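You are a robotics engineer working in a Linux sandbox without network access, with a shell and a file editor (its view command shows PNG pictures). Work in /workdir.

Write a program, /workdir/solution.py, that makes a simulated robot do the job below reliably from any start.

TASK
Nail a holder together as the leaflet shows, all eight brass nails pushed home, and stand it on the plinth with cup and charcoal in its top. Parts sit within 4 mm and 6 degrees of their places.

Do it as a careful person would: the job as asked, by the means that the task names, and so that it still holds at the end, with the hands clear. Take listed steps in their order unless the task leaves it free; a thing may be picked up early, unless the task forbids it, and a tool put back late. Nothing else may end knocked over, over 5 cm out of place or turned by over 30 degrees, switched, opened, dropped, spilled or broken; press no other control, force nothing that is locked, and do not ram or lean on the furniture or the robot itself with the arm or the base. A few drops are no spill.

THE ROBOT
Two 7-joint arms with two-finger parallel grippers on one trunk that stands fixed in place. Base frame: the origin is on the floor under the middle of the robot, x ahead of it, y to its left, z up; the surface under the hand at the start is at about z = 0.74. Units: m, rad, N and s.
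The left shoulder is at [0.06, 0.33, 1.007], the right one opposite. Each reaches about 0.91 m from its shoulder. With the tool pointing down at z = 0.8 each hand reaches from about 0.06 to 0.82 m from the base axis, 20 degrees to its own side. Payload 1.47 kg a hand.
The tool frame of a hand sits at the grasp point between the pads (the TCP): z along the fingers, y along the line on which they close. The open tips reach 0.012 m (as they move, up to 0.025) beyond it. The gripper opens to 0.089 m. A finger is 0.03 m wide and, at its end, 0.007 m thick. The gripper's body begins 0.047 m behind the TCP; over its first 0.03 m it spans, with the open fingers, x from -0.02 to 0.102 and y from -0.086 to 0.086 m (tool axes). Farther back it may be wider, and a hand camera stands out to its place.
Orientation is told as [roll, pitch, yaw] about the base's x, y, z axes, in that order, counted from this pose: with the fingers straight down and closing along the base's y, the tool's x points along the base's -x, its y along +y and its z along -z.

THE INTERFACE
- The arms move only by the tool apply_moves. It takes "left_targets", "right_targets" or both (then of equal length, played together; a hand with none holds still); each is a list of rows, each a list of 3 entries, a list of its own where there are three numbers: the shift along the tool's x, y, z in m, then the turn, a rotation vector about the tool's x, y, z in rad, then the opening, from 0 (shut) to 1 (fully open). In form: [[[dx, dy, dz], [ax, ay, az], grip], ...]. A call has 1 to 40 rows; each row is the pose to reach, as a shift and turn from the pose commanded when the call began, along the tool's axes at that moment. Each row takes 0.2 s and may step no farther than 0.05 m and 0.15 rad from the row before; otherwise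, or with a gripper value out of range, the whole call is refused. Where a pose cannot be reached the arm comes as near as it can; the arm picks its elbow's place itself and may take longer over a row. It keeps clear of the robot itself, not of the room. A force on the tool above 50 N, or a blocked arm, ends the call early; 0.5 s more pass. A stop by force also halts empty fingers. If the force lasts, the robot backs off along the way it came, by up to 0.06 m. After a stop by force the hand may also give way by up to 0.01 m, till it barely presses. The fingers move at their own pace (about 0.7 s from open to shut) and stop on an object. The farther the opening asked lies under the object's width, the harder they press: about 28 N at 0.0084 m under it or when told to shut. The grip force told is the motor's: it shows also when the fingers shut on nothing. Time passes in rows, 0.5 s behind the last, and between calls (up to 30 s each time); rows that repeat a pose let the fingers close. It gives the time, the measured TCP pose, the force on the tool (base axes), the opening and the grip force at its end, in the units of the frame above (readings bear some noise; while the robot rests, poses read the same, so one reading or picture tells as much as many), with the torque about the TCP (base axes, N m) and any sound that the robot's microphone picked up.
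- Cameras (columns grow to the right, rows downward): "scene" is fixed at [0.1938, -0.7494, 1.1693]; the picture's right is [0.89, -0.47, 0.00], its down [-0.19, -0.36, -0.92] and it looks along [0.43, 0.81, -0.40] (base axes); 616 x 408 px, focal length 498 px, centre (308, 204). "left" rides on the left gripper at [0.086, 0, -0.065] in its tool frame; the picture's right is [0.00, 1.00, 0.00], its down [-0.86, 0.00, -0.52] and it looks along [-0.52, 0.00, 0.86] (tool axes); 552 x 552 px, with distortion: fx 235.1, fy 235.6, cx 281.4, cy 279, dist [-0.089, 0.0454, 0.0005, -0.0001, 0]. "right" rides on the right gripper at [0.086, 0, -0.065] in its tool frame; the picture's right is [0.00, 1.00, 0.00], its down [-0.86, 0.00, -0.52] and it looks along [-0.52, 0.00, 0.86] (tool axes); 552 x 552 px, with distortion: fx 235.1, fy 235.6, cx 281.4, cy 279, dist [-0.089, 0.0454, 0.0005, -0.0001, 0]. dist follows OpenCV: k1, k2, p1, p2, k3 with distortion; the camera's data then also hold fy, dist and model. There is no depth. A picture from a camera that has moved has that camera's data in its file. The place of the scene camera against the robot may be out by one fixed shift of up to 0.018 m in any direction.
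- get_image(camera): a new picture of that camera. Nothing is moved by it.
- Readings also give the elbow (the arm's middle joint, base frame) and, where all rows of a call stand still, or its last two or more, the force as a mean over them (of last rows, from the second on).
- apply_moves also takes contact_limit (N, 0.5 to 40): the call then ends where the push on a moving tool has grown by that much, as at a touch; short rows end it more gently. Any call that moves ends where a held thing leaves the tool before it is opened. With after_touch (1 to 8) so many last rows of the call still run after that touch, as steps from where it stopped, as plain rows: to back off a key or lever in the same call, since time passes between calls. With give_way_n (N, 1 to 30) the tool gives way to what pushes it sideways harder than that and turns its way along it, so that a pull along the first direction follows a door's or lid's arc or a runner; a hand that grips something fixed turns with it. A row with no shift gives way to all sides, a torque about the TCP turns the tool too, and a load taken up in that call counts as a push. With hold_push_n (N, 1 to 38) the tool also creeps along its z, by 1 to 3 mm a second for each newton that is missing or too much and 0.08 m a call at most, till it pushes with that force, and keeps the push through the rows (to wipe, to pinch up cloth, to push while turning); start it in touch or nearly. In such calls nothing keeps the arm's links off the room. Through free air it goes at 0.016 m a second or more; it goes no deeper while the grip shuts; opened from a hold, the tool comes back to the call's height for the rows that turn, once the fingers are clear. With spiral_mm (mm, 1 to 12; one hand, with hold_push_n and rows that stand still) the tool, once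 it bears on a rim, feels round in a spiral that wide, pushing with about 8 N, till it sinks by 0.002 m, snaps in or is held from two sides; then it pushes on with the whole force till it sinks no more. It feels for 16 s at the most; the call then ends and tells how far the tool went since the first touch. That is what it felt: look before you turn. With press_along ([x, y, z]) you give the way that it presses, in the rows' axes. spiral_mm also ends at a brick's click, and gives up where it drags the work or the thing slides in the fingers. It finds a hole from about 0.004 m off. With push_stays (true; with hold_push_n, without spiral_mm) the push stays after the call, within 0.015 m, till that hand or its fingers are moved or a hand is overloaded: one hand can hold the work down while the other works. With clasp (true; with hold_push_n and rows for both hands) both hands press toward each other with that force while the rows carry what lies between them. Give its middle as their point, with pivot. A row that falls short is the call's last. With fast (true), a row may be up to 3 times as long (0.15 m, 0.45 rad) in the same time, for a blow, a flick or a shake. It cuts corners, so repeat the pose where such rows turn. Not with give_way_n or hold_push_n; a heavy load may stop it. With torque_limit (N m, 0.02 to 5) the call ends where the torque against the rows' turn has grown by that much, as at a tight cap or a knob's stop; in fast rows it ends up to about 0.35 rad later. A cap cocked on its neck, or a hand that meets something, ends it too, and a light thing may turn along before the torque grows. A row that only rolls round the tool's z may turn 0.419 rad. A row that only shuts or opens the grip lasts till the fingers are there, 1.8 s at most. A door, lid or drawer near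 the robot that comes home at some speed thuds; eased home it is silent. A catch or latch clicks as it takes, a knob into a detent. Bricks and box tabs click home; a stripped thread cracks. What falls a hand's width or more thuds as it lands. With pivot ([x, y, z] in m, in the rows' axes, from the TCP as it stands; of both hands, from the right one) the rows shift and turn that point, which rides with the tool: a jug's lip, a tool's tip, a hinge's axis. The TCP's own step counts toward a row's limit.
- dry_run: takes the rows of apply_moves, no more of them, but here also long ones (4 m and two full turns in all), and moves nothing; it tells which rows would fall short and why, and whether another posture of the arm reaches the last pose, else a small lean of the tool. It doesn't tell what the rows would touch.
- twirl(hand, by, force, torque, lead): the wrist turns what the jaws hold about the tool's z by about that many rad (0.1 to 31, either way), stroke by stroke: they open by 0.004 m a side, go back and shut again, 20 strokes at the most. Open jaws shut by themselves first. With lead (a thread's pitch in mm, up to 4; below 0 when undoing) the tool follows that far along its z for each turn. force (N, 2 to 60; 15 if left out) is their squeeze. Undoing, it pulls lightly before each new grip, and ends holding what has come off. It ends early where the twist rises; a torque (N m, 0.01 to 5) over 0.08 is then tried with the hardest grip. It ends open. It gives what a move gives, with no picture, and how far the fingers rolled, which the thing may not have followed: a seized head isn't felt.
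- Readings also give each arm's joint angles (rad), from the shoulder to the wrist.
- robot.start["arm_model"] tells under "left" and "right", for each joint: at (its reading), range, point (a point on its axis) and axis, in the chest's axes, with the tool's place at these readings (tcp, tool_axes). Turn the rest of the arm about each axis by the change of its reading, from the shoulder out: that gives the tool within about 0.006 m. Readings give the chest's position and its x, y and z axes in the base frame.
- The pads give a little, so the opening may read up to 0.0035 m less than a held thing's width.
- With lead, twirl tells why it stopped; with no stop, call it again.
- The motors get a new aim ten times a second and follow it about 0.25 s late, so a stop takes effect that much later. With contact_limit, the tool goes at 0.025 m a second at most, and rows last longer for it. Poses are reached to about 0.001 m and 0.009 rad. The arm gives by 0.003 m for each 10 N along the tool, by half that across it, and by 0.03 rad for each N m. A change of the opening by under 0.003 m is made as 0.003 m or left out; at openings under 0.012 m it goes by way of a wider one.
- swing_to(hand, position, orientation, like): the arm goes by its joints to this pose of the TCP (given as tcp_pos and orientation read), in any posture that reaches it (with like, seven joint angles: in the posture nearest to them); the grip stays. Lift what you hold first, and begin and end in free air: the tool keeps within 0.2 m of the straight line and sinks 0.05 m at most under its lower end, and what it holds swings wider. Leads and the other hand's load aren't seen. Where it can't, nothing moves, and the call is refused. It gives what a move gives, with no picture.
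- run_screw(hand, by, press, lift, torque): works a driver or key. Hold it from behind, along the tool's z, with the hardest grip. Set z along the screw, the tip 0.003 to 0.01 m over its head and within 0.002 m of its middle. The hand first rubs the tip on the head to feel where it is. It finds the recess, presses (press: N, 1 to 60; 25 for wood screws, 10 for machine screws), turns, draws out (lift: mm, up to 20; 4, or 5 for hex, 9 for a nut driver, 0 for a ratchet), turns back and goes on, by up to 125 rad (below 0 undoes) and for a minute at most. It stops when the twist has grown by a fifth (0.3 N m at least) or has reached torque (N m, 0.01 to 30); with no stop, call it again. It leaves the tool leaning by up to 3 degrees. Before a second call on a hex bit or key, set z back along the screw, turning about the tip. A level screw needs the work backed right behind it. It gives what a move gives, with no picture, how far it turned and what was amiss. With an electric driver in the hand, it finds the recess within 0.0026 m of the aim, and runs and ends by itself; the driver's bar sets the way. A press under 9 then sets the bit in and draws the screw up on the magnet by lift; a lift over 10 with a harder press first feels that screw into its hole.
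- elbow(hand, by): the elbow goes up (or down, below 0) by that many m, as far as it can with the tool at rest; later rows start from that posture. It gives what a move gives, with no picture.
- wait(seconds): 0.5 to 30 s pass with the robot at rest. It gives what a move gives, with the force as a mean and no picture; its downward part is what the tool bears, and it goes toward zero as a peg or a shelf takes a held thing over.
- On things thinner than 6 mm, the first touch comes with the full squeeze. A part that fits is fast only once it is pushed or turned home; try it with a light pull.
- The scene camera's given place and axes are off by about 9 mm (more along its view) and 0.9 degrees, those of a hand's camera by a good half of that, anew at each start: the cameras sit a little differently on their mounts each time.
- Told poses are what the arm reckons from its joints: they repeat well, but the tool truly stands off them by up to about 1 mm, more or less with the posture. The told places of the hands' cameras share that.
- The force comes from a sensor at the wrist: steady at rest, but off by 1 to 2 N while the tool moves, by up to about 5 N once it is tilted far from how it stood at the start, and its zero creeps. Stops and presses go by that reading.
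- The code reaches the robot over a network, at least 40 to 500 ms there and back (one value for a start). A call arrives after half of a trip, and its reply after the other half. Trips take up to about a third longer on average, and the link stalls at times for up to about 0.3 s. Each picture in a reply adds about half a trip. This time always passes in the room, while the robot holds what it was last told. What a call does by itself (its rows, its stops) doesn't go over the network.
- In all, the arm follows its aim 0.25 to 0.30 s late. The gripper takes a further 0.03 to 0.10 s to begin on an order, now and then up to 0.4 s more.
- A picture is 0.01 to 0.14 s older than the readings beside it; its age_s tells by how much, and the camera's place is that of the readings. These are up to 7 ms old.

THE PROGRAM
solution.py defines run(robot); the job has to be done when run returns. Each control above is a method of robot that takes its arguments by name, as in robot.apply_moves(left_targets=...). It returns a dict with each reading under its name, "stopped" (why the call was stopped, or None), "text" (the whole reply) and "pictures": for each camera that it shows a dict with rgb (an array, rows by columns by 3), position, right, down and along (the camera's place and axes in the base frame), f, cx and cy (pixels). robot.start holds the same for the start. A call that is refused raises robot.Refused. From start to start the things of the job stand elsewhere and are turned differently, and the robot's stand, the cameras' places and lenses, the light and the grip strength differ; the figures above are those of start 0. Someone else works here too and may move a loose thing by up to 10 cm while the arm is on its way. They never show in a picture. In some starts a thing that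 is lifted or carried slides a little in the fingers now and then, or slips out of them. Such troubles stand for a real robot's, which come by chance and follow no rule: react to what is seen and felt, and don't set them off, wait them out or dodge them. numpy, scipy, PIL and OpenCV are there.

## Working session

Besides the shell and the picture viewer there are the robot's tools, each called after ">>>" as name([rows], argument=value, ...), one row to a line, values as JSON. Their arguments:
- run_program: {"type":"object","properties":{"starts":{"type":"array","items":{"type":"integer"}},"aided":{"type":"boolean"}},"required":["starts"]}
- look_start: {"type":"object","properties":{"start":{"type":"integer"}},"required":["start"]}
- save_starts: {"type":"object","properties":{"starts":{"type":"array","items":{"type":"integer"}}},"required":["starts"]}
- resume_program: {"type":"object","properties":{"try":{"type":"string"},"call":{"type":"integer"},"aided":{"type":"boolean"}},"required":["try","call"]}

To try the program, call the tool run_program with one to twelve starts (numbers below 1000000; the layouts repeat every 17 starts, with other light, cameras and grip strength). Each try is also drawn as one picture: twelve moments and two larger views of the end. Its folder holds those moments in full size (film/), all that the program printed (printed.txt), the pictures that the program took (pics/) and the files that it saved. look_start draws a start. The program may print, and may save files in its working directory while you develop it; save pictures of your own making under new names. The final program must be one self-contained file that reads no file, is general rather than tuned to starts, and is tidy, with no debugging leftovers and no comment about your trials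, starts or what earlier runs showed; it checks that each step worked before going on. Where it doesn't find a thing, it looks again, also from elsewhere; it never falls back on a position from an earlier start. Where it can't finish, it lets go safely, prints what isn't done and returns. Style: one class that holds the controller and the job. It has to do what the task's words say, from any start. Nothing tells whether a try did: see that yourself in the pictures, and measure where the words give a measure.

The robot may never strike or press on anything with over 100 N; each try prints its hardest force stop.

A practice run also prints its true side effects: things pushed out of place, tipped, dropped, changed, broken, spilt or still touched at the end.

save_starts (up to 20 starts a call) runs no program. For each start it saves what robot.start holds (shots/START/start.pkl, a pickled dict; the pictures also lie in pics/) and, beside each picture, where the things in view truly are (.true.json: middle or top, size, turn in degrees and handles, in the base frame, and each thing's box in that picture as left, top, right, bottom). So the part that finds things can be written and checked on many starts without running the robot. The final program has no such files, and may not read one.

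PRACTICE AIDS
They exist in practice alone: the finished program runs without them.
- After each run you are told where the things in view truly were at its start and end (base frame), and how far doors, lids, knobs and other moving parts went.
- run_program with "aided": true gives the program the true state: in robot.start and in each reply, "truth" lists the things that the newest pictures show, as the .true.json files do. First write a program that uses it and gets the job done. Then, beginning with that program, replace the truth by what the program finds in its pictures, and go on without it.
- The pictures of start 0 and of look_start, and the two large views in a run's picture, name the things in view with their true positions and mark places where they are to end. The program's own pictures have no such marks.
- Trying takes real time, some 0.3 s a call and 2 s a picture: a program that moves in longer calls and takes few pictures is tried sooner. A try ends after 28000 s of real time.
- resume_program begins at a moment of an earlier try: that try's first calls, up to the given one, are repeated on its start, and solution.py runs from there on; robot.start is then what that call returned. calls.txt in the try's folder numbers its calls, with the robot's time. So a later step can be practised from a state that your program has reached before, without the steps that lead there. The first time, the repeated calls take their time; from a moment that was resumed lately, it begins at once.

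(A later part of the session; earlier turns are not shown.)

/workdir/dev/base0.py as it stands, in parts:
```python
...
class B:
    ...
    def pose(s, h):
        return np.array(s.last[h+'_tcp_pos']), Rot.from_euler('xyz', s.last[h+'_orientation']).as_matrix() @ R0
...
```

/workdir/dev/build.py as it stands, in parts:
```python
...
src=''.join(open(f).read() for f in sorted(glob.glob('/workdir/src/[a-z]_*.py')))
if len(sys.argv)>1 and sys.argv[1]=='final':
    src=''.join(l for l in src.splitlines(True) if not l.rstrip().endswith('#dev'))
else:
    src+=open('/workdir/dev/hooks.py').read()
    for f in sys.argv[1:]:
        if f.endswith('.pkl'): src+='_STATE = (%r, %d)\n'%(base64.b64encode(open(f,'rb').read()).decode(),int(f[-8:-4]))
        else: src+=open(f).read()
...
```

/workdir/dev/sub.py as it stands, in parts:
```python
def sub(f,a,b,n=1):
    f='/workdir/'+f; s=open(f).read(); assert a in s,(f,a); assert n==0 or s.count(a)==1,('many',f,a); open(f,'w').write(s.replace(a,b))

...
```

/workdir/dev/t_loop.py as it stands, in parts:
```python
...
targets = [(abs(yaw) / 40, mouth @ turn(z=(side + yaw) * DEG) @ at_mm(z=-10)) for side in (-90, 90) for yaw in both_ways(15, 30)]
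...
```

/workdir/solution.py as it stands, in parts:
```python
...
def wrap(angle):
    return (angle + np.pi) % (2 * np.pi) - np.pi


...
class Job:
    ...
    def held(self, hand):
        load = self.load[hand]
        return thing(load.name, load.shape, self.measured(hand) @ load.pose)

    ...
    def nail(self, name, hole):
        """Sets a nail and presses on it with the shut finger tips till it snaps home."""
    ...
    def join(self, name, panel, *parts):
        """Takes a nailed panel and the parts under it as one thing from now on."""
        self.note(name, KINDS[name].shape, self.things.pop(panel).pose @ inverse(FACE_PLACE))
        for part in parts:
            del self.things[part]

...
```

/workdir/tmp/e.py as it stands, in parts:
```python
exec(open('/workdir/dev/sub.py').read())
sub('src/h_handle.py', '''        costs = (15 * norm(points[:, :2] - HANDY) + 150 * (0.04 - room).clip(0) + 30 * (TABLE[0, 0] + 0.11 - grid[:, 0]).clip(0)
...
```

```bash
cd /workdir && for r in runs/035_* runs/034_*; do n=$(basename $r); echo -n "$n: "; dev/G $n 0 100000 200 | grep "sits charcoal\|sits cup" | awk '{printf "%s %s %s %s %s | ", $4,$5,$6,$7,$8}'; echo; done | cut -c1-220
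```

```text
035_start128: cup 0.67 <[-0.2 0 -0.6] | charcoal 0.68 <[0.8 -1.2 -0.7] | 
035_start138: cup 0.78 <[0.3 -0.3 1.1] | charcoal 0.85 <[0.9 -0.2 -0.3] | 
035_start139: cup 0.80 <[-0.8 -1 0.6] | charcoal 0.82 <[0.8 -0.3 -0.3] | 
035_start140: cup 0.76 <[-0.5 1 0.8] | charcoal 0.22 <[-0.5 0.7 -0.4] | 
035_start141: cup 0.65 <[0.3 -0.3 0.3] | charcoal 0.55 <[-0.2 -0.1 -0.1] | charcoal 0.58 <[-0.3 0.8 -0.4] | 
035_start144: cup 0.75 <[-0.3 -0.5 0.1] | charcoal 0.65 <[0.1 -0.1 -0.4] | 
035_start145: cup 0.74 <[-0.1 0 0.5] | charcoal 0.83 <[-0.9 0.1 -0.8] | 
035_start148: cup 0.68 <[0.1 -0.9 1.8] | charcoal 0.59 <[-1.7 0 0.4] | 
035_start149: cup 0.79 <[-0.7 0.8 0.3] | charcoal 0.81 <[1 -0.1 -0.3] | 
035_start152: cup 0.77 <[0.3 -0.3 0.1] | charcoal 0.32 <[0.3 0.1 0.2] | charcoal 0.31 <[0.3 -0.8 0.4] | 
035_start157: cup 0.73 <[0.2 1.2 0.8] | charcoal 0.45 <[0.3 0.3 0.4] | 
035_start74: cup 0.72 <[-0.2 0.3 -0.4] | charcoal 0.72 <[-0.4 -0.7 -0.5] | 
034_start108: cup 0.79 <[0 0.2 0.3] | charcoal 0.72 <[1.1 -0.7 -0.6] | 
034_start119: cup 0.79 <[0.6 0.4 0.6] | charcoal 0.79 <[0.7 0.3 -0.6] | 
034_start120: cup 0.82 <[-0.1 0.5 -0.1] | charcoal 0.83 <[1 -0.3 -0.4] | 
034_start123: 
034_start126: cup 0.71 <[-0.2 -0.2 0.4] | charcoal 0.80 <[1.5 -0.5 -1.2] | 
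034_start128: 
034_start129: cup 0.75 <[-0 0.7 0.1] | charcoal 0.78 <[1.4 0.2 -0.5] | 
034_start130: cup 0.75 <[0.6 -0.1 0.1] | charcoal 0.76 <[-0.5 -0.2 -0.6] | 
034_start133: cup 0.70 <[-0.1 -0.4 0.6] | charcoal 0.85 <[-0.8 1 -0.5] | 
034_start134: cup 0.77 <[-0 0.5 0.6] | charcoal 0.63 <[-0.6 0.6 -0.5] | 
034_start74: cup 0.71 <[-0.1 0.2 -0.6] | charcoal 0.64 <[0.8 -1.6 -0.6] | 
034_start91: cup 0.77 <[-0.3 -0.2 0.4] | charcoal 0.79 <[-1 -0.5 -0.6] | 
```

```bash
cd /workdir && for n in 035_start140 035_start157 035_start141 035_start148; do dev/L $n 0 100000 200 | grep "pic\|sits\|refit" | tail -6; done
```

```text
#715 1399s refit charcoal 0.9231 <[303.1 38.5 928.4] [-0.7 1.5 173.4]> by [-1.2869 0.1535 0.7473] [0.2136 0.8217 -1.5691]
#715 1399s refit cup 0.739 <[305.4 37.4 864.8] [-0 -0.7 -7.5]> by [1.2028 -1.0397 1.4448] [-0.0717 0.1118 0.4296]
#722 1418s pic 99 r place<persist
#722 1418s refit cup 0.8479 <[304.1 36.9 864] [0 -0.7 -8.6]> by [-1.2943 -0.5123 -0.7751] [0.0601 -0.0623 -1.0635]
#722 1418s sits charcoal 0.2219 <[-0.5 0.7 -0.4] [-0 -0 -0]>
#722 1418s refit charcoal 0.8106 <[305.9 34.8 874.3] [-1 -4.9 172.2]> by [1.5924 -1.3022 -1.8253] [1.7357 5.4726 0.7438]
#712 1499s refit charcoal 0.7602 <[305 37.5 930.2] [0.5 2.3 -7.8]> by [-0.165 -0.3617 -1.1346] [0.0656 2.1951 0.1916]
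#712 1499s refit cup 0.7342 <[304.2 37.8 864.8] [0.4 0.3 -8.2]> by [-0.867 0.1861 1.2842] [0.0143 -0.0308 -0.6782]
#719 1513s pic 95 r place<persist
#719 1513s refit cup 0.6638 <[304.8 37.5 865.1] [0.5 0.4 -7.8]> by [0.609 -0.3028 0.3653] [0.0775 0.0603 0.3395]
#719 1513s sits charcoal 0.4534 <[0.3 0.3 0.4] [0 -0 -0]>
#719 1513s refit charcoal 0.9271 <[302 38 875.1] [-0 -2.1 -9.1]> by [-3.2261 0.3942 -2.909] [-0.8913 -2.3458 -1.2786]
#713 1338s pic 97 r look<looks_at
#716 1344s pic 98 r look<looks_at
#718 1345s pic 99 r look<looks_at
#718 1345s refit cup 0.5972 <[504.7 -112.3 862.7] [-0.1 0.2 162.4]> by [-0.4894 0.1617 -0.7776] [0.1093 -0.292 -0.5415]
#718 1345s sits charcoal 0.5833 <[-0.3 0.8 -0.4] [0 -0.1 -0]>
#718 1345s refit charcoal 0.6362 <[504.3 -113.5 874] [2.7 -1.9 165.5]> by [-0.3444 -0.3438 -0.7695] [-2.0902 2.652 3.1513]
#891 1713s refit charcoal 0.866 <[740.2 -67.1 927.9] [-0.4 1.8 17.7]> by [-0.9665 0.1772 0.3116] [-0.0357 -1.8164 -1.1586]
#891 1713s refit cup 0.8009 <[741.1 -66.8 864] [0.1 0.2 17.1]> by [0.3191 -0.0679 1.0177] [0.1417 0.1221 0.5773]
#898 1725s pic 117 r place<persist
#898 1725s refit cup 0.6883 <[741 -67.1 863.1] [0.2 0.2 16.7]> by [-0.106 -0.3304 -0.8723] [0.0981 0.0245 -0.3646]
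#898 1725s sits charcoal 0.5978 <[-1.7 0 0.4] [-0 -0 0]>
#898 1725s refit charcoal 0.7732 <[738.4 -68.7 873.1] [0.4 0.7 15.1]> by [-1.0467 -1.0355 -2.9107] [0.0326 0.5919 -1.596]
```

```bash
cd /workdir && (python3 -m black --version; python3 -m pycodestyle --version; python3 -m pyflakes --version; python3 -m yapf --version; python3 --version) 2>&1 | cut -c1-80; cat dev/sub.py; grep -n '.\{121,\}' solution.py | grep '"""\|#' | cut -c1-200
```

```text
Python 3.13.15
def sub(f,a,b,n=1):
    f='/workdir/'+f; s=open(f).read(); assert a in s,(f,a); assert n==0 or s.count(a)==1,('many',f,a); open(f,'w').write(s.replace(a,b))

def between(f,a,b,new):
    s=open(f).read(); i=s.index(a); j=s.index(b,i) if b else len(s); open(f,'w').write(s[:i]+new+s[j:])
326:# The things, in mm. Panels, holder and bays have x toward the wide end, y across the holder and z up as they lie in the jig.
433:# Places: the panels in the holder, the holder in the bays and on the plinth, the cup in the holder, the charcoal in the cup.
563:    """A pose shifted along a frame's axes and turned about them; without one, the base axes at the pose's own origin."""
621:    """Of fits that begin a step away from a pose, the best and its agreement. Those far off or out of sight are doubted."""
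691:    """From one hand's views at several yaws: the jig's pose, their agreement, and how the camera sits off its told pose."""
711:    """For each pixel, the normal of the plane through the eye and the edge there, at most 1 long. Known edges are left out."""
858:    """The rays and colours of the pixels that look at the space round some points, past the hands and clear of the solids."""
1011:    """From all sides on each (frame, width), closing along the frame's y, with the tips so many mm beyond its origin."""
1024:    """All round the trough or the holder: across its width, and across its depth, which is so much more than a side panel's."""
1254:        """A cost of postures: near joint limits, stretched, twisted, with a low elbow or with the arm near something."""
1331:        """The nearest pose with the room wanted that a straight way joins to a pose. The fingers may have another opening on that way."""
1417:        """Pushes straight toward a pose till it is reached or the force is at its most, which is less after a snap, and eases off.
1459:        """Takes a picture of a point, looking about along a direction, with the hand turned as near to the yaw as it can be."""
1596:        """Views with the corners of the area that they cover: first round a place, if given, then of the whole table."""
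1655:        """The ways to pick a thing up, or the way in which it is held. A nail is rather laid elsewhere than taken awkwardly."""
1700:        """Where a hand best holds out its load for its partner to come by way of a first pose and take it with a grip."""
1754:        """The hand, its pose from the thing's middle and the way with which shut finger tips best push a thing toward the open."""
1837:        """Has the other hand look at a load from the side, which shows how it sits even if it has turned far in the fingers."""
1921:        """Gets a thing into a hand so that it can be brought to one of the (cost, pose) targets. Gives the hand and that pose."""
1991:        """Where the views show a thing that something is put on, unless the load hides it. The jig stays, so it only tells how the arm is off."""
2044:        """The nail in a hand, or else one that is easy to bring. Those on the work or near bay B go first, as they are in the way."""
2070:        # A first look tells how the nail leans, a touch on the panel how far it stands out, a second look where the hole is.
2175:        """Does the last step. After trouble it does so again with more variety, and first mends the placings just before it.
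```

```bash
cd /workdir && python3 - <<'E'
import glob
R=[
("# The things, in mm. Panels, holder and bays have x toward the wide end, y across the holder and z up as they lie in the jig.","# The things, in mm. Panels, holder and bays have x toward the wide end, y across and z up as they lie in the jig."),
("# Places: the panels in the holder, the holder in the bays and on the plinth, the cup in the holder, the charcoal in the cup.","# Places: of the panels and the cup in the holder, of the holder in the bays and on the plinth, of the charcoal."),
("A pose shifted along a frame's axes and turned about them; without one, the base axes at the pose's own origin.","A pose shifted along and turned about a frame's axes, or else the base axes at the pose's own origin."),
("Of fits that begin a step away from a pose, the best and its agreement. Those far off or out of sight are doubted.","Of fits that begin a step away from a pose, the best and its agreement. Far or hidden ones are doubted."),
("From one hand's views at several yaws: the jig's pose, their agreement, and how the camera sits off its told pose.","From one hand's views at several yaws: the jig's pose, their agreement, and the camera's error."),
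("For each pixel, the normal of the plane through the eye and the edge there, at most 1 long. Known edges are left out.","For each pixel, the normal of the plane through the eye and an unknown edge there, at most 1 long."),
("The rays and colours of the pixels that look at the space round some points, past the hands and clear of the solids.","The rays and colours of the pixels that look at the space round some points, past the hands and the solids."),
("From all sides on each (frame, width), closing along the frame's y, with the tips so many mm beyond its origin.","From all sides on each (frame, width), closing along its y, with the tips so many mm beyond its origin."),
("All round the trough or the holder: across its width, and across its depth, which is so much more than a side panel's.","All round the trough or the holder: across its width, and across a side panel plus so much depth."),
("A cost of postures: near joint limits, stretched, twisted, with a low elbow or with the arm near something.","A cost of postures: near joint limits, stretched, twisted, with a low elbow or near something."),
("The nearest pose with the room wanted that a straight way joins to a pose. The fingers may have another opening on that way.","The nearest pose with the room wanted that a straight way, gone with the opening, joins to a pose."),
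("Pushes straight toward a pose till it is reached or the force is at its most, which is less after a snap, and eases off.","Pushes straight toward a pose till it is reached or the force is at its most, and eases off."),
("Takes a picture of a point, looking about along a direction, with the hand turned as near to the yaw as it can be.","Takes a picture of a point, looking about along a direction, with the hand turned about to the yaw."),
("Views with the corners of the area that they cover: first round a place, if given, then of the whole table.","Views with the corners of the area that they cover: first round a place, then of the whole table."),
("The ways to pick a thing up, or the way in which it is held. A nail is rather laid elsewhere than taken awkwardly.","The ways to pick a thing up, or the way in which it is held. Awkward ways don't count for a nail."),
("Where a hand best holds out its load for its partner to come by way of a first pose and take it with a grip.","Where a hand best holds out its load for its partner to come by way of a first pose and grip it."),
("The hand, its pose from the thing's middle and the way with which shut finger tips best push a thing toward the open.","The best push on a thing: the hand, its pose from the thing's middle, and its way."),
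("Has the other hand look at a load from the side, which shows how it sits even if it has turned far in the fingers.","Has the other hand look at a load from the side, which shows even a far turn in the fingers."),
("Gets a thing into a hand so that it can be brought to one of the (cost, pose) targets. Gives the hand and that pose.","Gets a thing into a hand that can bring it to one of the (cost, pose) targets. Gives the hand and that pose."),
("Where the views show a thing that something is put on, unless the load hides it. The jig stays, so it only tells how the arm is off.","Where the views show a thing that something is put on. The jig is fixed, so it tells how the arm is off."),
("The nail in a hand, or else one that is easy to bring. Those on the work or near bay B go first, as they are in the way.","The nail in a hand, or else one that is easy to bring. Those in the way of the work go first."),
("# A first look tells how the nail leans, a touch on the panel how far it stands out, a second look where the hole is.","# A look tells how the nail leans, a touch on the panel how far it stands out, another look where the hole is."),
("Does the last step. After trouble it does so again with more variety, and first mends the placings just before it.","Does the last step. After trouble it mends the placings before it and tries again with more variety."),
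]
for a,b in R:
    n=0
    for f in glob.glob('src/*.py'):
        s=open(f).read()
        if a in s: open(f,'w').write(s.replace(a,b)); n+=1
    assert n==1,a
E
cat > dev/wrap.py <<'E'
import ast, io, tokenize
W = 120
def wrap_source(src):
    for _ in range(600):
        lines = src.split('\n'); long = [i for i, l in enumerate(lines) if len(l) > W and l not in skip]
        if not long: return src
        row = long[0] + 1; line = lines[row - 1]; stack = []; cands = []; prev = None; lam = []; first = None; toks = []
        for t in tokenize.generate_tokens(io.StringIO(src).readline):
            if t.start[0] > row: break
            if t.type == tokenize.FSTRING_START: stack.append(None)
            if t.start[0] == row and prev is not None and prev.end[0] == row and prev.string.strip() and None not in stack[:-1 if t.type == tokenize.FSTRING_START else None] and not lam:
                operand = prev.type in (tokenize.NAME, tokenize.NUMBER, tokenize.STRING) and prev.string not in ('return', 'in', 'if', 'else', 'and', 'or', 'not') or prev.string in ')]}'
                cost = None
                if t.string == 'for': cost = 0
                elif t.string == 'if': cost = 1
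                elif t.string in ('or', 'else'): cost = 1.5
                elif t.string == 'and': cost = 2
                elif prev.string == ',' and t.type != tokenize.NL: cost = 2.5
                elif t.string in ('+', '-') and operand: cost = 4
                elif t.string in ('&', '|'): cost = 4
                elif t.string in ('@', '*', '/') and operand: cost = 6
                if cost is not None and stack and stack[-1] is not None or cost is not None and len(stack) > 1:
                    top = [s for s in stack if s is not None]
                    cands.append((cost, t.start[1], top[-1][0] + 1, len(top), top[-1][1]))
            if t.start[0] == row: toks.append((t, len(stack)))
            if t.type == tokenize.FSTRING_END: stack.pop()
            elif t.type == tokenize.OP and t.string in '([{': stack.append((t.start[1], t.string == '[' and prev.end == t.start and (prev.type == tokenize.NAME or prev.string in ')]')))
            elif t.type == tokenize.OP and t.string in ')]}': stack.pop()
            if t.string == 'lambda' or t.string == 'for' and stack: lam.append(':' if t.string == 'lambda' else 'in')
            elif lam and t.string == lam[-1]: lam.pop()
            prev = t
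        options = []
        for cost, col, indent, depth, index in cands:
            a, b = line[:col].rstrip(), ' ' * indent + line[col:]
            if len(a) <= W and len(b) < len(line) - 8:
                options.append((cost + 5 * depth + 12 * index + (8 + (len(b) - W) * 0.2) * (len(b) > W) + abs(len(a) - len(b)) / 40, [a, b], len(b) - len(line)))
        toks = [(t, d) for t, d in toks if t.string.strip()]
        if not stack and toks[0][1] == 0:
            heads = [t for t, d in toks if d == 0 and (t.string in ('=', '+=', '-=') or t is toks[0][0] and t.string in ('return', 'if', 'elif', 'while'))]
            if heads:
                h = heads[-1].end[1] + 1; end = len(line) - line.endswith(':')
                for k, (t, d) in enumerate(toks):
                    p = toks[k - 1][0]
                    cost = {'or': 1, 'and': 2, 'if': 2, 'else': 1.5, '+': 4, '-': 4.5, '@': 6}.get(t.string, 2.5 if p.string == ',' else None)
                    if d == 0 and cost is not None and t.start[1] > h:
                        a, b = line[:h] + '(' + line[h:t.start[1]].rstrip(), ' ' * (h + 1) + line[t.start[1]:end] + ')' + line[end:]
                        if len(a) <= W: options.append((cost + 2 + 8 * (len(b) > W) + abs(len(a) - len(b)) / 40, [a, b], 0))
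        if not options: skip.add(line); print('UNWRAPPED', line.strip()[:100]); continue
        _, new, moved = min(options)
        if stack and stack[-1][0] >= len(new[0]):
            k = row
            while len(lines[k]) - len(lines[k].lstrip()) > len(new[0]): lines[k] = lines[k][-moved:]; k += 1
        lines[row - 1:row] = new; done.append(new); src = '\n'.join(lines)
skip, done = set(), []
def wrapped(src):
    out = wrap_source(src); assert ast.dump(ast.parse(out)) == ast.dump(ast.parse(src)); return out
E
python3 - <<'E'
exec(open('/workdir/dev/sub.py').read())
sub('dev/build.py',"endswith('#dev'))\n","endswith('#dev'))\n    exec(open('/workdir/dev/wrap.py').read()); src=wrapped(src); open('/workdir/tmp/wrapped.txt','w').write('\\n'.join('\\n'.join(d) for d in done))\n")
E
time python3 dev/build.py final; awk 'length>120' solution.py | wc -l; wc tmp/wrapped.txt
```

```text
UNWRAPPED """Gets a thing into a hand that can bring it to one of the (cost, pose) targets. Gives the hand and
built 2356
unused: []
unknown attrs: []
1
  253  2309 20322 tmp/wrapped.txt
real	0m2.216s
user	0m2.199s
sys	0m0.016s
```

```bash
cd /workdir && sed -i 's/Gets a thing into a hand that can bring it to one of the (cost, pose) targets. Gives the hand and that pose./Gets a thing into a hand that can bring it to one of the (cost, pose) targets. Gives hand and pose./' src/i_carry.py && cat tmp/wrapped.txt
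```

```text
    cosine = (dot(upper, upper) + dot(fore, fore)
              - norm(each(six, wrist) - shoulder) ** 2) / (2 * norm(upper) * norm(fore))
    return union(hand_shape(width_mm * MM), box((-62, -30), (-20, 20), (-123, -77)),
                 box((30, 116), (-22, 22), (-122, -57)),
        bodies += [(0, [(a * x, side * y, z) for a in (-1, 1) for y in (half, half + 7)
                        for x, z in ((13, tip), (15.5, tip - 4))]),
                       (16, half + 2, tip - 42), (16, half + 18, tip - 42), (9, half * 0.75 + 54,
                                                                             tip - 63 - half / 2.5))])]
    groups += [(23, [(89, 0, -84)]), (14, [(70, 0, -100), (52, 0, -112)]),
               (54, [(0, 0, z) for z in (-170, -210, -250)])]
    uprights = SimpleNamespace(corners=np.vstack([top.corners, bottom.corners]),
                               edges=np.c_[sharp, sharp + len(outline)],
    return union(top, bottom, uprights,
                 *[filling(convex([(x, y, z) for x, y in part for z in (low, high)])) for part in fillings])
        parts.append(convex([(x, y0 + s * (wall(x) + 10), z) for x in (-88, 88)
                             for s in (-1, 1) for z in (12, floor - RISE * x)]))
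            parts.append(convex([(x, y0 + s * (wall(x) + d), z)
                                 for x in (e * 63.6, e * 88) for d, z in profile(x, 10)]))
            parts.append(convex([(e * (80 + d), y0 + s * y, z) for y in (inner, wall(e * 80))
                                 for d, z in profile(e * 84, 8)]))
                [list(itertools.product(x, y))
                 for x, y in (((-39, 39), (-46, 46)), ((-46, 46), (24, 46)), ((-46, 46), (-46, -24)))])
    walls = [[(x * k, y * k, z) for x, y, z in (top[i], top[i - 1], foot[i], foot[i - 1]) for k in (0.975, 1)]
             for i in range(8)]
FACE_PANEL = union(panel_shape(79, half_width, 6.4, 12.9, 15.5, 26.7),
                   mouths(circle(1.4, 8), *[shift(*hole) for hole in HOLES]),
                filling(convex([(x, y, z) for y in (-200, 200)
                                for x, z in ((3, 0), (149, 262), (153, 262), (195, 0))])))
BORDERS = union(box((295, 400), (-900, 900), (0, 900)),
                box((-300, 300), (550, 900), (0, 60)), box((-300, 300), (720, 900), (0, 280)))
                      + [(x, y, 1.1, 1.5) for x, y in circle(3.15, 14)]
                      + [(x, y, 0.3, 1.9) for x, y in circle(2.1, 7)]) * MM
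LYING_NAILS = [turn(z=yaw * DEG) @ turn(y=90 * DEG) @ at_mm(z=-along)
               for yaw in range(0, 360, 12) for along in (0, 3, 8)]
SPIRAL = np.array([(0, 0), (1.2, 0.5), (1.2, -0.5), (2.2, 0.4), (-1, 0.5), (-1, -0.5),
                   (2.2, -0.5), (0, 1.2), (0, -1.2), (-2, 0), (0, 0)]) * MM
    bent = np.stack([x * gain + 2 * p1 * x * y + p2 * (r + 2 * x * x),
                     y * gain + p1 * (r + 2 * y * y) + 2 * p2 * x * y], -1)
    flat = cv2.undistortPointsIter(np.reshape(pixels, (-1, 1, 2)).astype(float),
                                   lens, view.dist, None, None, (3, 20, 1e-4))
        change = start - np.linalg.solve(slopes.T @ (slopes * trust[:, None]) + prior,
                                         slopes.T @ (base * trust) + prior @ start)
        fit, agreement, _ = fit_pose(views, shape, nudged(pose, step, frame),
                                     spread, around, (12, 8, 5, 3, 2, 1.5), frame)
        doubt = (min(8 * apart(fit, pose)[0], 0.05)
                 + max(1 - edges_shown(views, shape, fit, around) / expected, 0) ** 2 / 2)
        weight = cv2.erode(sample(view.free, pixels),
                           np.ones((5, 5))) / (1 + (norm(at_height(grid, z) - view.camera[:3, 3]) / 0.4) ** 4)
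    grain = {level: grain_at(views, grid, points[levels == level, 2].mean()).transpose(2, 0, 1).copy()
             for level in set(levels)}
    fits = [(view.told, inverse(view.camera) @ pose)
            for view, pose, agreement in fits if agreement > 0.8 * max(f[2] for f in fits)]
        return np.ravel([carry(told @ nudge(c[6:]) @ seen, corners) - carry(nudged(jig, c), corners)
                         for told, seen in fits]) / MM
        change = solve(misfit, 0.1, np.r_[0.02, 0.02, 1e-6, 1e-6, 1e-6, 0.03, [8 * MM] * 3, [0.01] * 3],
                       tolerance, change)
        for pixel in project(view, carry(item.pose,
                                         samples.points[visible_edges(view, samples, item.pose, solids_of(items))])):
        normals = np.stack([sample(image, project(view, points))
                            / (1 + (norm(points - view.camera[:3, 3])[..., None] / 0.4) ** 8)
    batches = (frames_on(*cloud, 4000, chance) @ np.linalg.inv(frames_on(samples.points, samples.along, 4000, chance))
               for _ in range(20))
    share = edges_shown(views, shape, pose, around) / max(edges_shown(views, shape, pose, []),
                                                          7.5 * MM * len(samples.points))
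    points = (surface(ground_grid(low, high, 1.5 * MM), [planes for planes in solids if planes[:, 2].max() > 0.99])
              + (0, 0, HEAD_RADIUS))
        yellow = cv2.morphologyEx(cv2.GaussianBlur(yellowness(view.tone), (0, 0), 0.8),
                                  cv2.MORPH_TOPHAT, np.ones((17, 17)))
        peaks = points[(plan > 0.05) & (plan == cv2.dilate(plan, np.ones((13, 13))))
                       & (norm(points - view.camera[:3, 3]) < 0.45)]
    weights = np.array([in_sight(view, spots, solids) / (1 + (norm(spots - view.camera[:3, 3]) / 0.35) ** 6)
                        for view in views])
    return np.median(sample(yellow, project(view, point + AROUND
                                            / 8))) > np.median(sample(yellow, project(view, point + AROUND))) + 0.05
        return np.concatenate([(cover - p.colours @ (cover @ p.colours)) * len(cover) ** 0.5
                               for p, cover in zip(patches, covers)])
    screens = [np.vstack([planes, ground]) for planes in grown(solids, 2 * MM)
               if gap_to(spot[None] - (0, 0, 6 * MM), [planes])[0] > 0]
    return fit_nail(patches_at(views, spot, solids),
                    guesses[room >= min(room.max(), -2 * MM)], [0.01, 0.01, 0, 0, 0, 0.5])
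    yellow = cv2.morphologyEx(yellowness(view.tone), cv2.MORPH_TOPHAT,
                              cv2.getStructuringElement(cv2.MORPH_ELLIPSE, (19, 19)))
        return [placed(turn_between([0, 0, 1], direction), position)
                for direction in unit(chance.normal(size=(count, 3)))]
    starts = ([[pose] for pose, _ in fits]
              + [[any_way(position, 1)[0] for position in chance.normal(spot, 5 * MM, (400, 3))]])
        fits.append((pose, (like - 0.07)
                     * (abs(min(gap_to(shank, solids).min(), shank[:, 2].min() - TABLE_TOP)) < 5 * MM)))
        grips.append(SimpleNamespace(tool=tool, width=width * MM,
                                     play=(play or 0.6 + width / 16) * MM, rise=at_mm(z=rise),
                                     opening=min(opening * MM, WIDE_OPEN),
                                     release=min((release or opening) * MM, WIDE_OPEN),
    return grips_at(place @ at_mm(-26, 0, half_depth(-26) + THICK - 26) @ DOWN,
                    2 * half_width(-11), 89, both_ways(10, 20, 30))
    return [grip for wall in walls
            for grip in grips_at(wall @ at_mm(40) @ turn(y=-90 * DEG), THICK, 22, both_ways(10, 20, 30))]
            for grip in grips_at(frame @ turn(y=angle) @ at_mm(z=beyond), width,
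                                 width + 13, cost=3 + 30 * abs(frame[0, 3]))]
    faces = [at_mm(x, 0, side * (half(x) - 10)) for x in (-50, -15, 15, 50)
             for side in (-1, 1)] + [at_mm(-55), at_mm(55)]
                       [(at_mm(x, y, THICK - depth / 2) @ ON_EDGE, 2 * half_depth(x + 13) + depth)
                        for x in (-25, 10) for y in (-32, 32)], 10)
        frame = turn(z=-90 * DEG) @ turn(x=skew) @ turn(y=(90 + lean) * DEG) @ at_mm(min(aside, 13.5 - 7 * slant),
                                                                                     0, 3.2)
    "cup": kind_of(CUP, period=180, grips=cup_grips(),
                   more=grips_round([(at_mm(z=26), 70), (at_mm(z=14) @ turn(z=90 * DEG), 53)], 7)),
    "charcoal": kind_of(CHARCOAL, CHARCOAL_REST, 20, True,
                        grips_at(DOWN, 33, 44, both_ways(8, 14, 19), release=38, rise=18),
    "side panel": kind_of(SIDE_PANEL, SIDE_REST, 360, True, edge_grips(np.eye(4), 19),
                          panel_grips(half_depth, (-45, 0, 45))),
    "keyhole panel": kind_of(FACE_PANEL, FACE_REST, 360, True, face_panel_grips(),
                             panel_grips(half_width, (-55, -18), ON_EDGE)),
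    "trough": kind_of(TROUGH, grips=body_grips(np.eye(4))
                      + [g for place in SIDE_PLACES for g in edge_grips(place @ OVER, 25)],
    "holder": kind_of(HOLDER, grips=body_grips(np.eye(4)) + body_grips(OVER) + wall_grips(),
                      more=tube_grips(2 * THICK)),
          (LEFT, -0.1, 0.02, 0.26, 0), (LEFT, 0, 0, 0.25, 90),
          (LEFT, -0.04, 0.04, 0.25, 180), (LEFT, 0, 0.05, 0.25, 270),
            items += [thing("arm", LIMB, placed(turn_between([0, 0, 1], unit(elbow - end)), end))
                      for end in (wrist, self.arm[hand].point[0])]
        return np.minimum(clearance(poses, width, self.others(), load),
                          clearance(poses, width, self.bulk(OTHER[hand]), load) - 15 * MM)
        possible = (spare.min(1) > 0.1) & (stretch < longest(arm)
                                           - 4 * MM) & (stretch > 0.19) & (room > 0.065) & (across > 0.25)
        return (cdist(path, np.linspace(path[0], path[-1])).min(1).max() < 0.19
                and path[:, 2].min() > path[[0, -1], 2].min() - 0.045
                and gaps(forearm, self.others() + self.bulk(OTHER[hand])).min() > 0.06
                and self.room(hand, poses).min() > needed)
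        offset = np.r_[unit(arm.point[0, :2]
                            - place[:2]) * self.chance.normal(0.1, 0.2), self.chance.uniform(0, 0.6)] * (0.15 + scatter)
        beyond = (self.things["jig"].pose[0, 3] + TABLE[0, 0] + 0.08 - places[..., 0]
                  if self.load[hand] else 0 * places[..., 0])
        needed, hindmost = (np.clip(self.room(hand, ends).min(), 8 * MM, AIR) - 6 * MM,
                            min(ends[:, 0, 3].min() - 0.02, 0.25))
            stops = np.vstack([stops, more[(self.awkwardness(hand, more) < 12)
                                           & (self.room(hand, poses) > AIR) & (poses[:, 0, 3] > hindmost)]])
            costs = 0.1 + ((norm(np.diff(places, axis=0)) + 0.02 * norm(swings[1] - swings[0]))
                           * self.hazard(hand, (places[1:] + places[:-1]) / 2)).sum(0)
        for direction in direct if least else (up, back, up + back, up + home,
                                               back + home, home, up + (0, SIDE[hand], 0)):
            cost = (20 * distances + (loss + (wanted + 3 * MM - room).clip(0) / 3 + (least - distances).clip(0)) / MM
                    + 200 * (room < 9 * MM))
                      np.linspace(1 - slow, 1, min(int(np.ceil(slow * max(norm(way) / step, norm(angle) / 0.03, 0.5))),
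                                                   40 - brisk) + 1)[1:]]
        arrived = (not self.readings["stopped"]
                   and close(self.measured(hand), pose, (15 + 1.5 * norm(self.force(hand))) * MM, 0.1))
        view = make_view(picture, mount, self.correction[hand]
                         if known else np.eye(4), self.width(hand), (2.5 if known else 8) * MM)
            return (15 * abs(norm(ray) - distance) + norm((unit(ray) - along) * (1.4, 1.4, 5)) ** 2
                    + 12 * (1 - unit(ray) @ pose[:3, :3] @ SIGHT))
        screens = [planes for planes in solids_of(self.others() + self.bulk(OTHER[hand])[:1])
                   if gap_to(point[None], [planes])[0] > 6 * MM]
        for angle, lean, farther in itertools.product(np.arange(-180, 180, 30) * DEG,
                                                      np.arange(0, 61, 12) * DEG, (0, 0.025, 0.05, 0.09, 0.16)):
            room = min(clearance([pose], self.width(hand), avoid, self.load[hand])[0],
                       clearance(partner_poses, WIDE_OPEN, bulk).min())
            guess = search([view], JIG, shift(z=TABLE_TOP), (0.3, -0.3),
                           (0.9, 0.45), np.arange(-30, 31, 2) * DEG, 1, 4 * MM)[0][1]
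        for name in ("keyhole panel 1", "keyhole panel 2", "side panel 1",
                     "side panel 2", "plinth", "nail block", "cup", "charcoal"):
        return (gaps(point[None], self.loose_nails())[0] > 3 * MM
                and (norm(holes[:-self.nails_left] - point) > 8 * MM).all())
            points = at_height(middle + np.array(circle(0.085, 5)) + self.chance.normal(0, 0.01, (5, 2)),
                               TABLE_TOP + 0.02)
        points = carry(jig, [(x, y, 0.02) for y in np.linspace(-0.42, 0.38, 7)
                             for x in (-0.15, 0, 0.17) if x <= 0 or abs(y) > 0.25])
            resting = [pose for _, pose in search(views, item.shape, shift(z=TABLE_TOP) @ item.kind.rest,
                                                  low, high, item.kind.yaws, 6)]
                     for pose in [self.taken_from] + sunk
                     + search_fallen(views, item.shape, others, low, high, self.chance)]
            for (cost, pose), tool, room in zip(itertools.compress(poses, possible), tools[possible],
                                                access(tools[possible], opening, others)):
                    crossing = (7 * max(-SIDE[hand] * tool[1, 3] - 0.05, 0)
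                                + 30 * max(0.36 - norm(tool[:2, 3] - self.arm[OTHER[hand]].point[0, :2]), 0))
                        ways.append(SimpleNamespace(cost=cost + grip.cost + squeeze(room) + crossing + effort,
                                                    hand=hand, grip=grip, pose=pose))
        for first, between, last in ((item.kind.grips, [], item.kind.grips),
                                     (item.kind.all_grips, item.kind.between, item.kind.last)):
            puts = {(put.hand, id(put.grip)): put
                    for put in self.ways(item, targets, last if chains else [], True)[::-1]}
            chains = [chain + [put] for chain in chains for put in puts.values()
                      if put.hand != chain[-1].hand or put.grip is chain[-1].grip]
            best = self.cheapest([(sum(way.cost for way in chain)
                                   + 4 * sum(a.hand != b.hand for a, b in zip(chain, chain[1:])), chain) for chain in chains],
                                   + 4 * sum(a.hand != b.hand for a, b in zip(chain, chain[1:])), chain)
                                  for chain in chains],
                                 lambda chain: 0 if chain[-2].hand == chain[-1].hand
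                                 or can_pass(chain[-2].grip, chain[-1].grip) else np.inf)
        upright = turn_between(unit(relative[:3, 2] - [0, 0, 1]) * SIDE[giver],
                               [0, 1, 0]) @ shift(*-carry(relative, [0, 0, 0.02]))
        for (cost, spot), z, yaw, roll, pitch in itertools.product(spots, (0.06, 0.1, 0.15, 0.21, 0.28),
                                                                   both_ways(25), both_ways(25), range(0, 360, 30)):
            options.append((cost / 2 + 12 * z + (abs(yaw) + abs(roll)) / 80
                            + norm(pointing) - pointing @ [0.4, 0, -0.9], pose))
            if (clearance([pose], load.width, self.others(), load)[0] < 0.03
                or clearance(taking, grip.opening, self.others()).min() < 0.03):
            tips, lowest = (carry(tool, (aside, off * opening, tip_reach(opening))),
                            carry(tool, hand_probes(round(opening / MM))[0])[:, 2].min())
            return (squeeze(access(shift(z=2 * MM) @ tool[None], opening, others)[0])
                    + squeeze(1.5 * gaps(body, [hand_at(tool, opening)]).min() - MM)
                    + max(4.5 - cover, 0) ** 2 + 4 * (tool[:3, 1] @ item.pose[:3, 2]) ** 2
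                    + 20 * abs(numbers[0]) + 40 * opening + self.strain([tool]))
            grip = grips_at(inverse(item.pose) @ shift(z=1.5 * MM) @ tool @ shift(z=tip_reach(12 * MM)),
                            12, opening / MM, cost=best.fun, play=11)[0]
            lowest = np.r_[np.average(tips[:, :2], 0,
                                      np.exp(-tips[:, 2] / (4 * MM))), tips[:, 2].min() - body[:, 2].min()]
            return (squeeze(min(clearance(tools, 0, others).min(), 2 * touch[0]))
                    + self.strain(tools[::8]) + 4 * norm(numbers[:2])
                    + 300 * (0.03 - free).clip(0).mean() + (-free).clip(0).sum() / MM
                    + 100 * (norm((middle + shove)[:2] - HANDY) - norm(middle[:2] - HANDY)))
            return (self.plan(hand, [shift(z=0.07) @ tools[0], *tools[::8]])[0]
                    if clearance(tools, 0, others).min() > 0 else np.inf)
        body = (carry(item.pose, np.vstack([item.shape.corners, edge_samples(item.shape, item.size / 5).points]))
                - middle)
            bounds = [(-0.7, 0.7), (-0.7, 0.7), (-4, 4), (bearing, bearing + 0.8),
                      (-item.size, item.size), (0, item.size + 0.02), (0.01, 0.06)]
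            screens = [planes for planes in around if item.name in self.things
                       and gap_to(balls - (0, 0, 6 * MM), [planes]).min() > 0]
            steps = (self.chance.normal(0, 0.6, (25, 6)) if item.name in self.things
                     else self.chance.normal(0, 0.7, (300, 6)))
        if (not self.move(hand, tool, slack + 3 * MM, contact_limit=force)
            and not close(self.aim[hand], tool, slack, 0.05)):
        if (not close(tool @ inverse(grip.tool), item.pose, 3 * MM, 0.2)
            or access(tool[None], grip.opening, self.others(item.name, "table"))[0] < -MM):
        if clearance([tool], grip.opening, self.others(item.name)
                     if item.shape is NAIL else [self.things["table"]])[0] < 2.5 * MM:
            foot, tips = (-(points @ pose[2, :3]).min()
                          for points in (item.shape.corners, carry(load.grip.tool, hand_shape(load.width).corners)))
            targets += [(cost + extra + max(tips - foot, 0) / MM,
                         shift(*spot) @ turn(z=yaw * DEG) @ placed(pose, (0, 0, max(foot, tips) + 0.5 * MM)))
        self.move(hand, shift(z=-(slack + 4 * MM) * bears) @ tool, 2 * slack + 6 * MM, contact_limit=10
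                  if load.size > 0.07 else 4)
            (self.confirm if insist and edges_shown(views, base.shape, base.pose, around) > 0.09
             else self.refit)(base, views, LYING)
        supports = [item for item in self.others()
                    if item.kind and item.shape is not NAIL and gaps(outline, [item]).min() < 3 * MM]
        item.pose, agreement, _ = fit_pose(views, item.shape, target, SEATED,
                                           solids_of(self.others(item.name, "table")), (4, 3, 2, 1.5))
        hand, target = self.fetch(item or self.load[LEFT] or self.load[RIGHT],
                                  [(0, base.pose @ place) for place in places])
        options = [(100 * min(norm(nail.pose[:2, 3] - bay), 0.15) - 50 * nail.pose[2, 3], nail)
                   for nail in self.loose_nails()]
        self.hand_over(hand, self.cheapest([(grip.cost, grip)
                                            for grip in load.kind.between if can_pass(load.grip, grip)]))
        targets = [(abs(yaw) / 40, mouth @ turn(z=(side + yaw) * DEG) @ at_mm(z=-10))
                   for side in (-90, 90) for yaw in both_ways(15, 30)]
        leans = [(abs(lean) / 2, turn(y=lean * DEG) @ shift(lean / 3 * MM, 0, -tip_reach(0)))
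                 for lean in both_ways(7, 14, 20)]
        tips = self.cheapest(leans, lambda tips: min(self.plan(hand, [mouth @ at_mm(z=-23) @ tips, mouth @ tips])[0],
                                                     99))
            if (height > 9.5 * MM
                or not brass_at(self.picture(hand), carry(mouth, [0, 0, HEAD_HALF - max(height, 2 * HEAD_HALF)]))):
            return [(f"push nail {number} home in {panel}", self.nail, panel, hole)
                    for number, hole in enumerate(HOLES, 1)]
```

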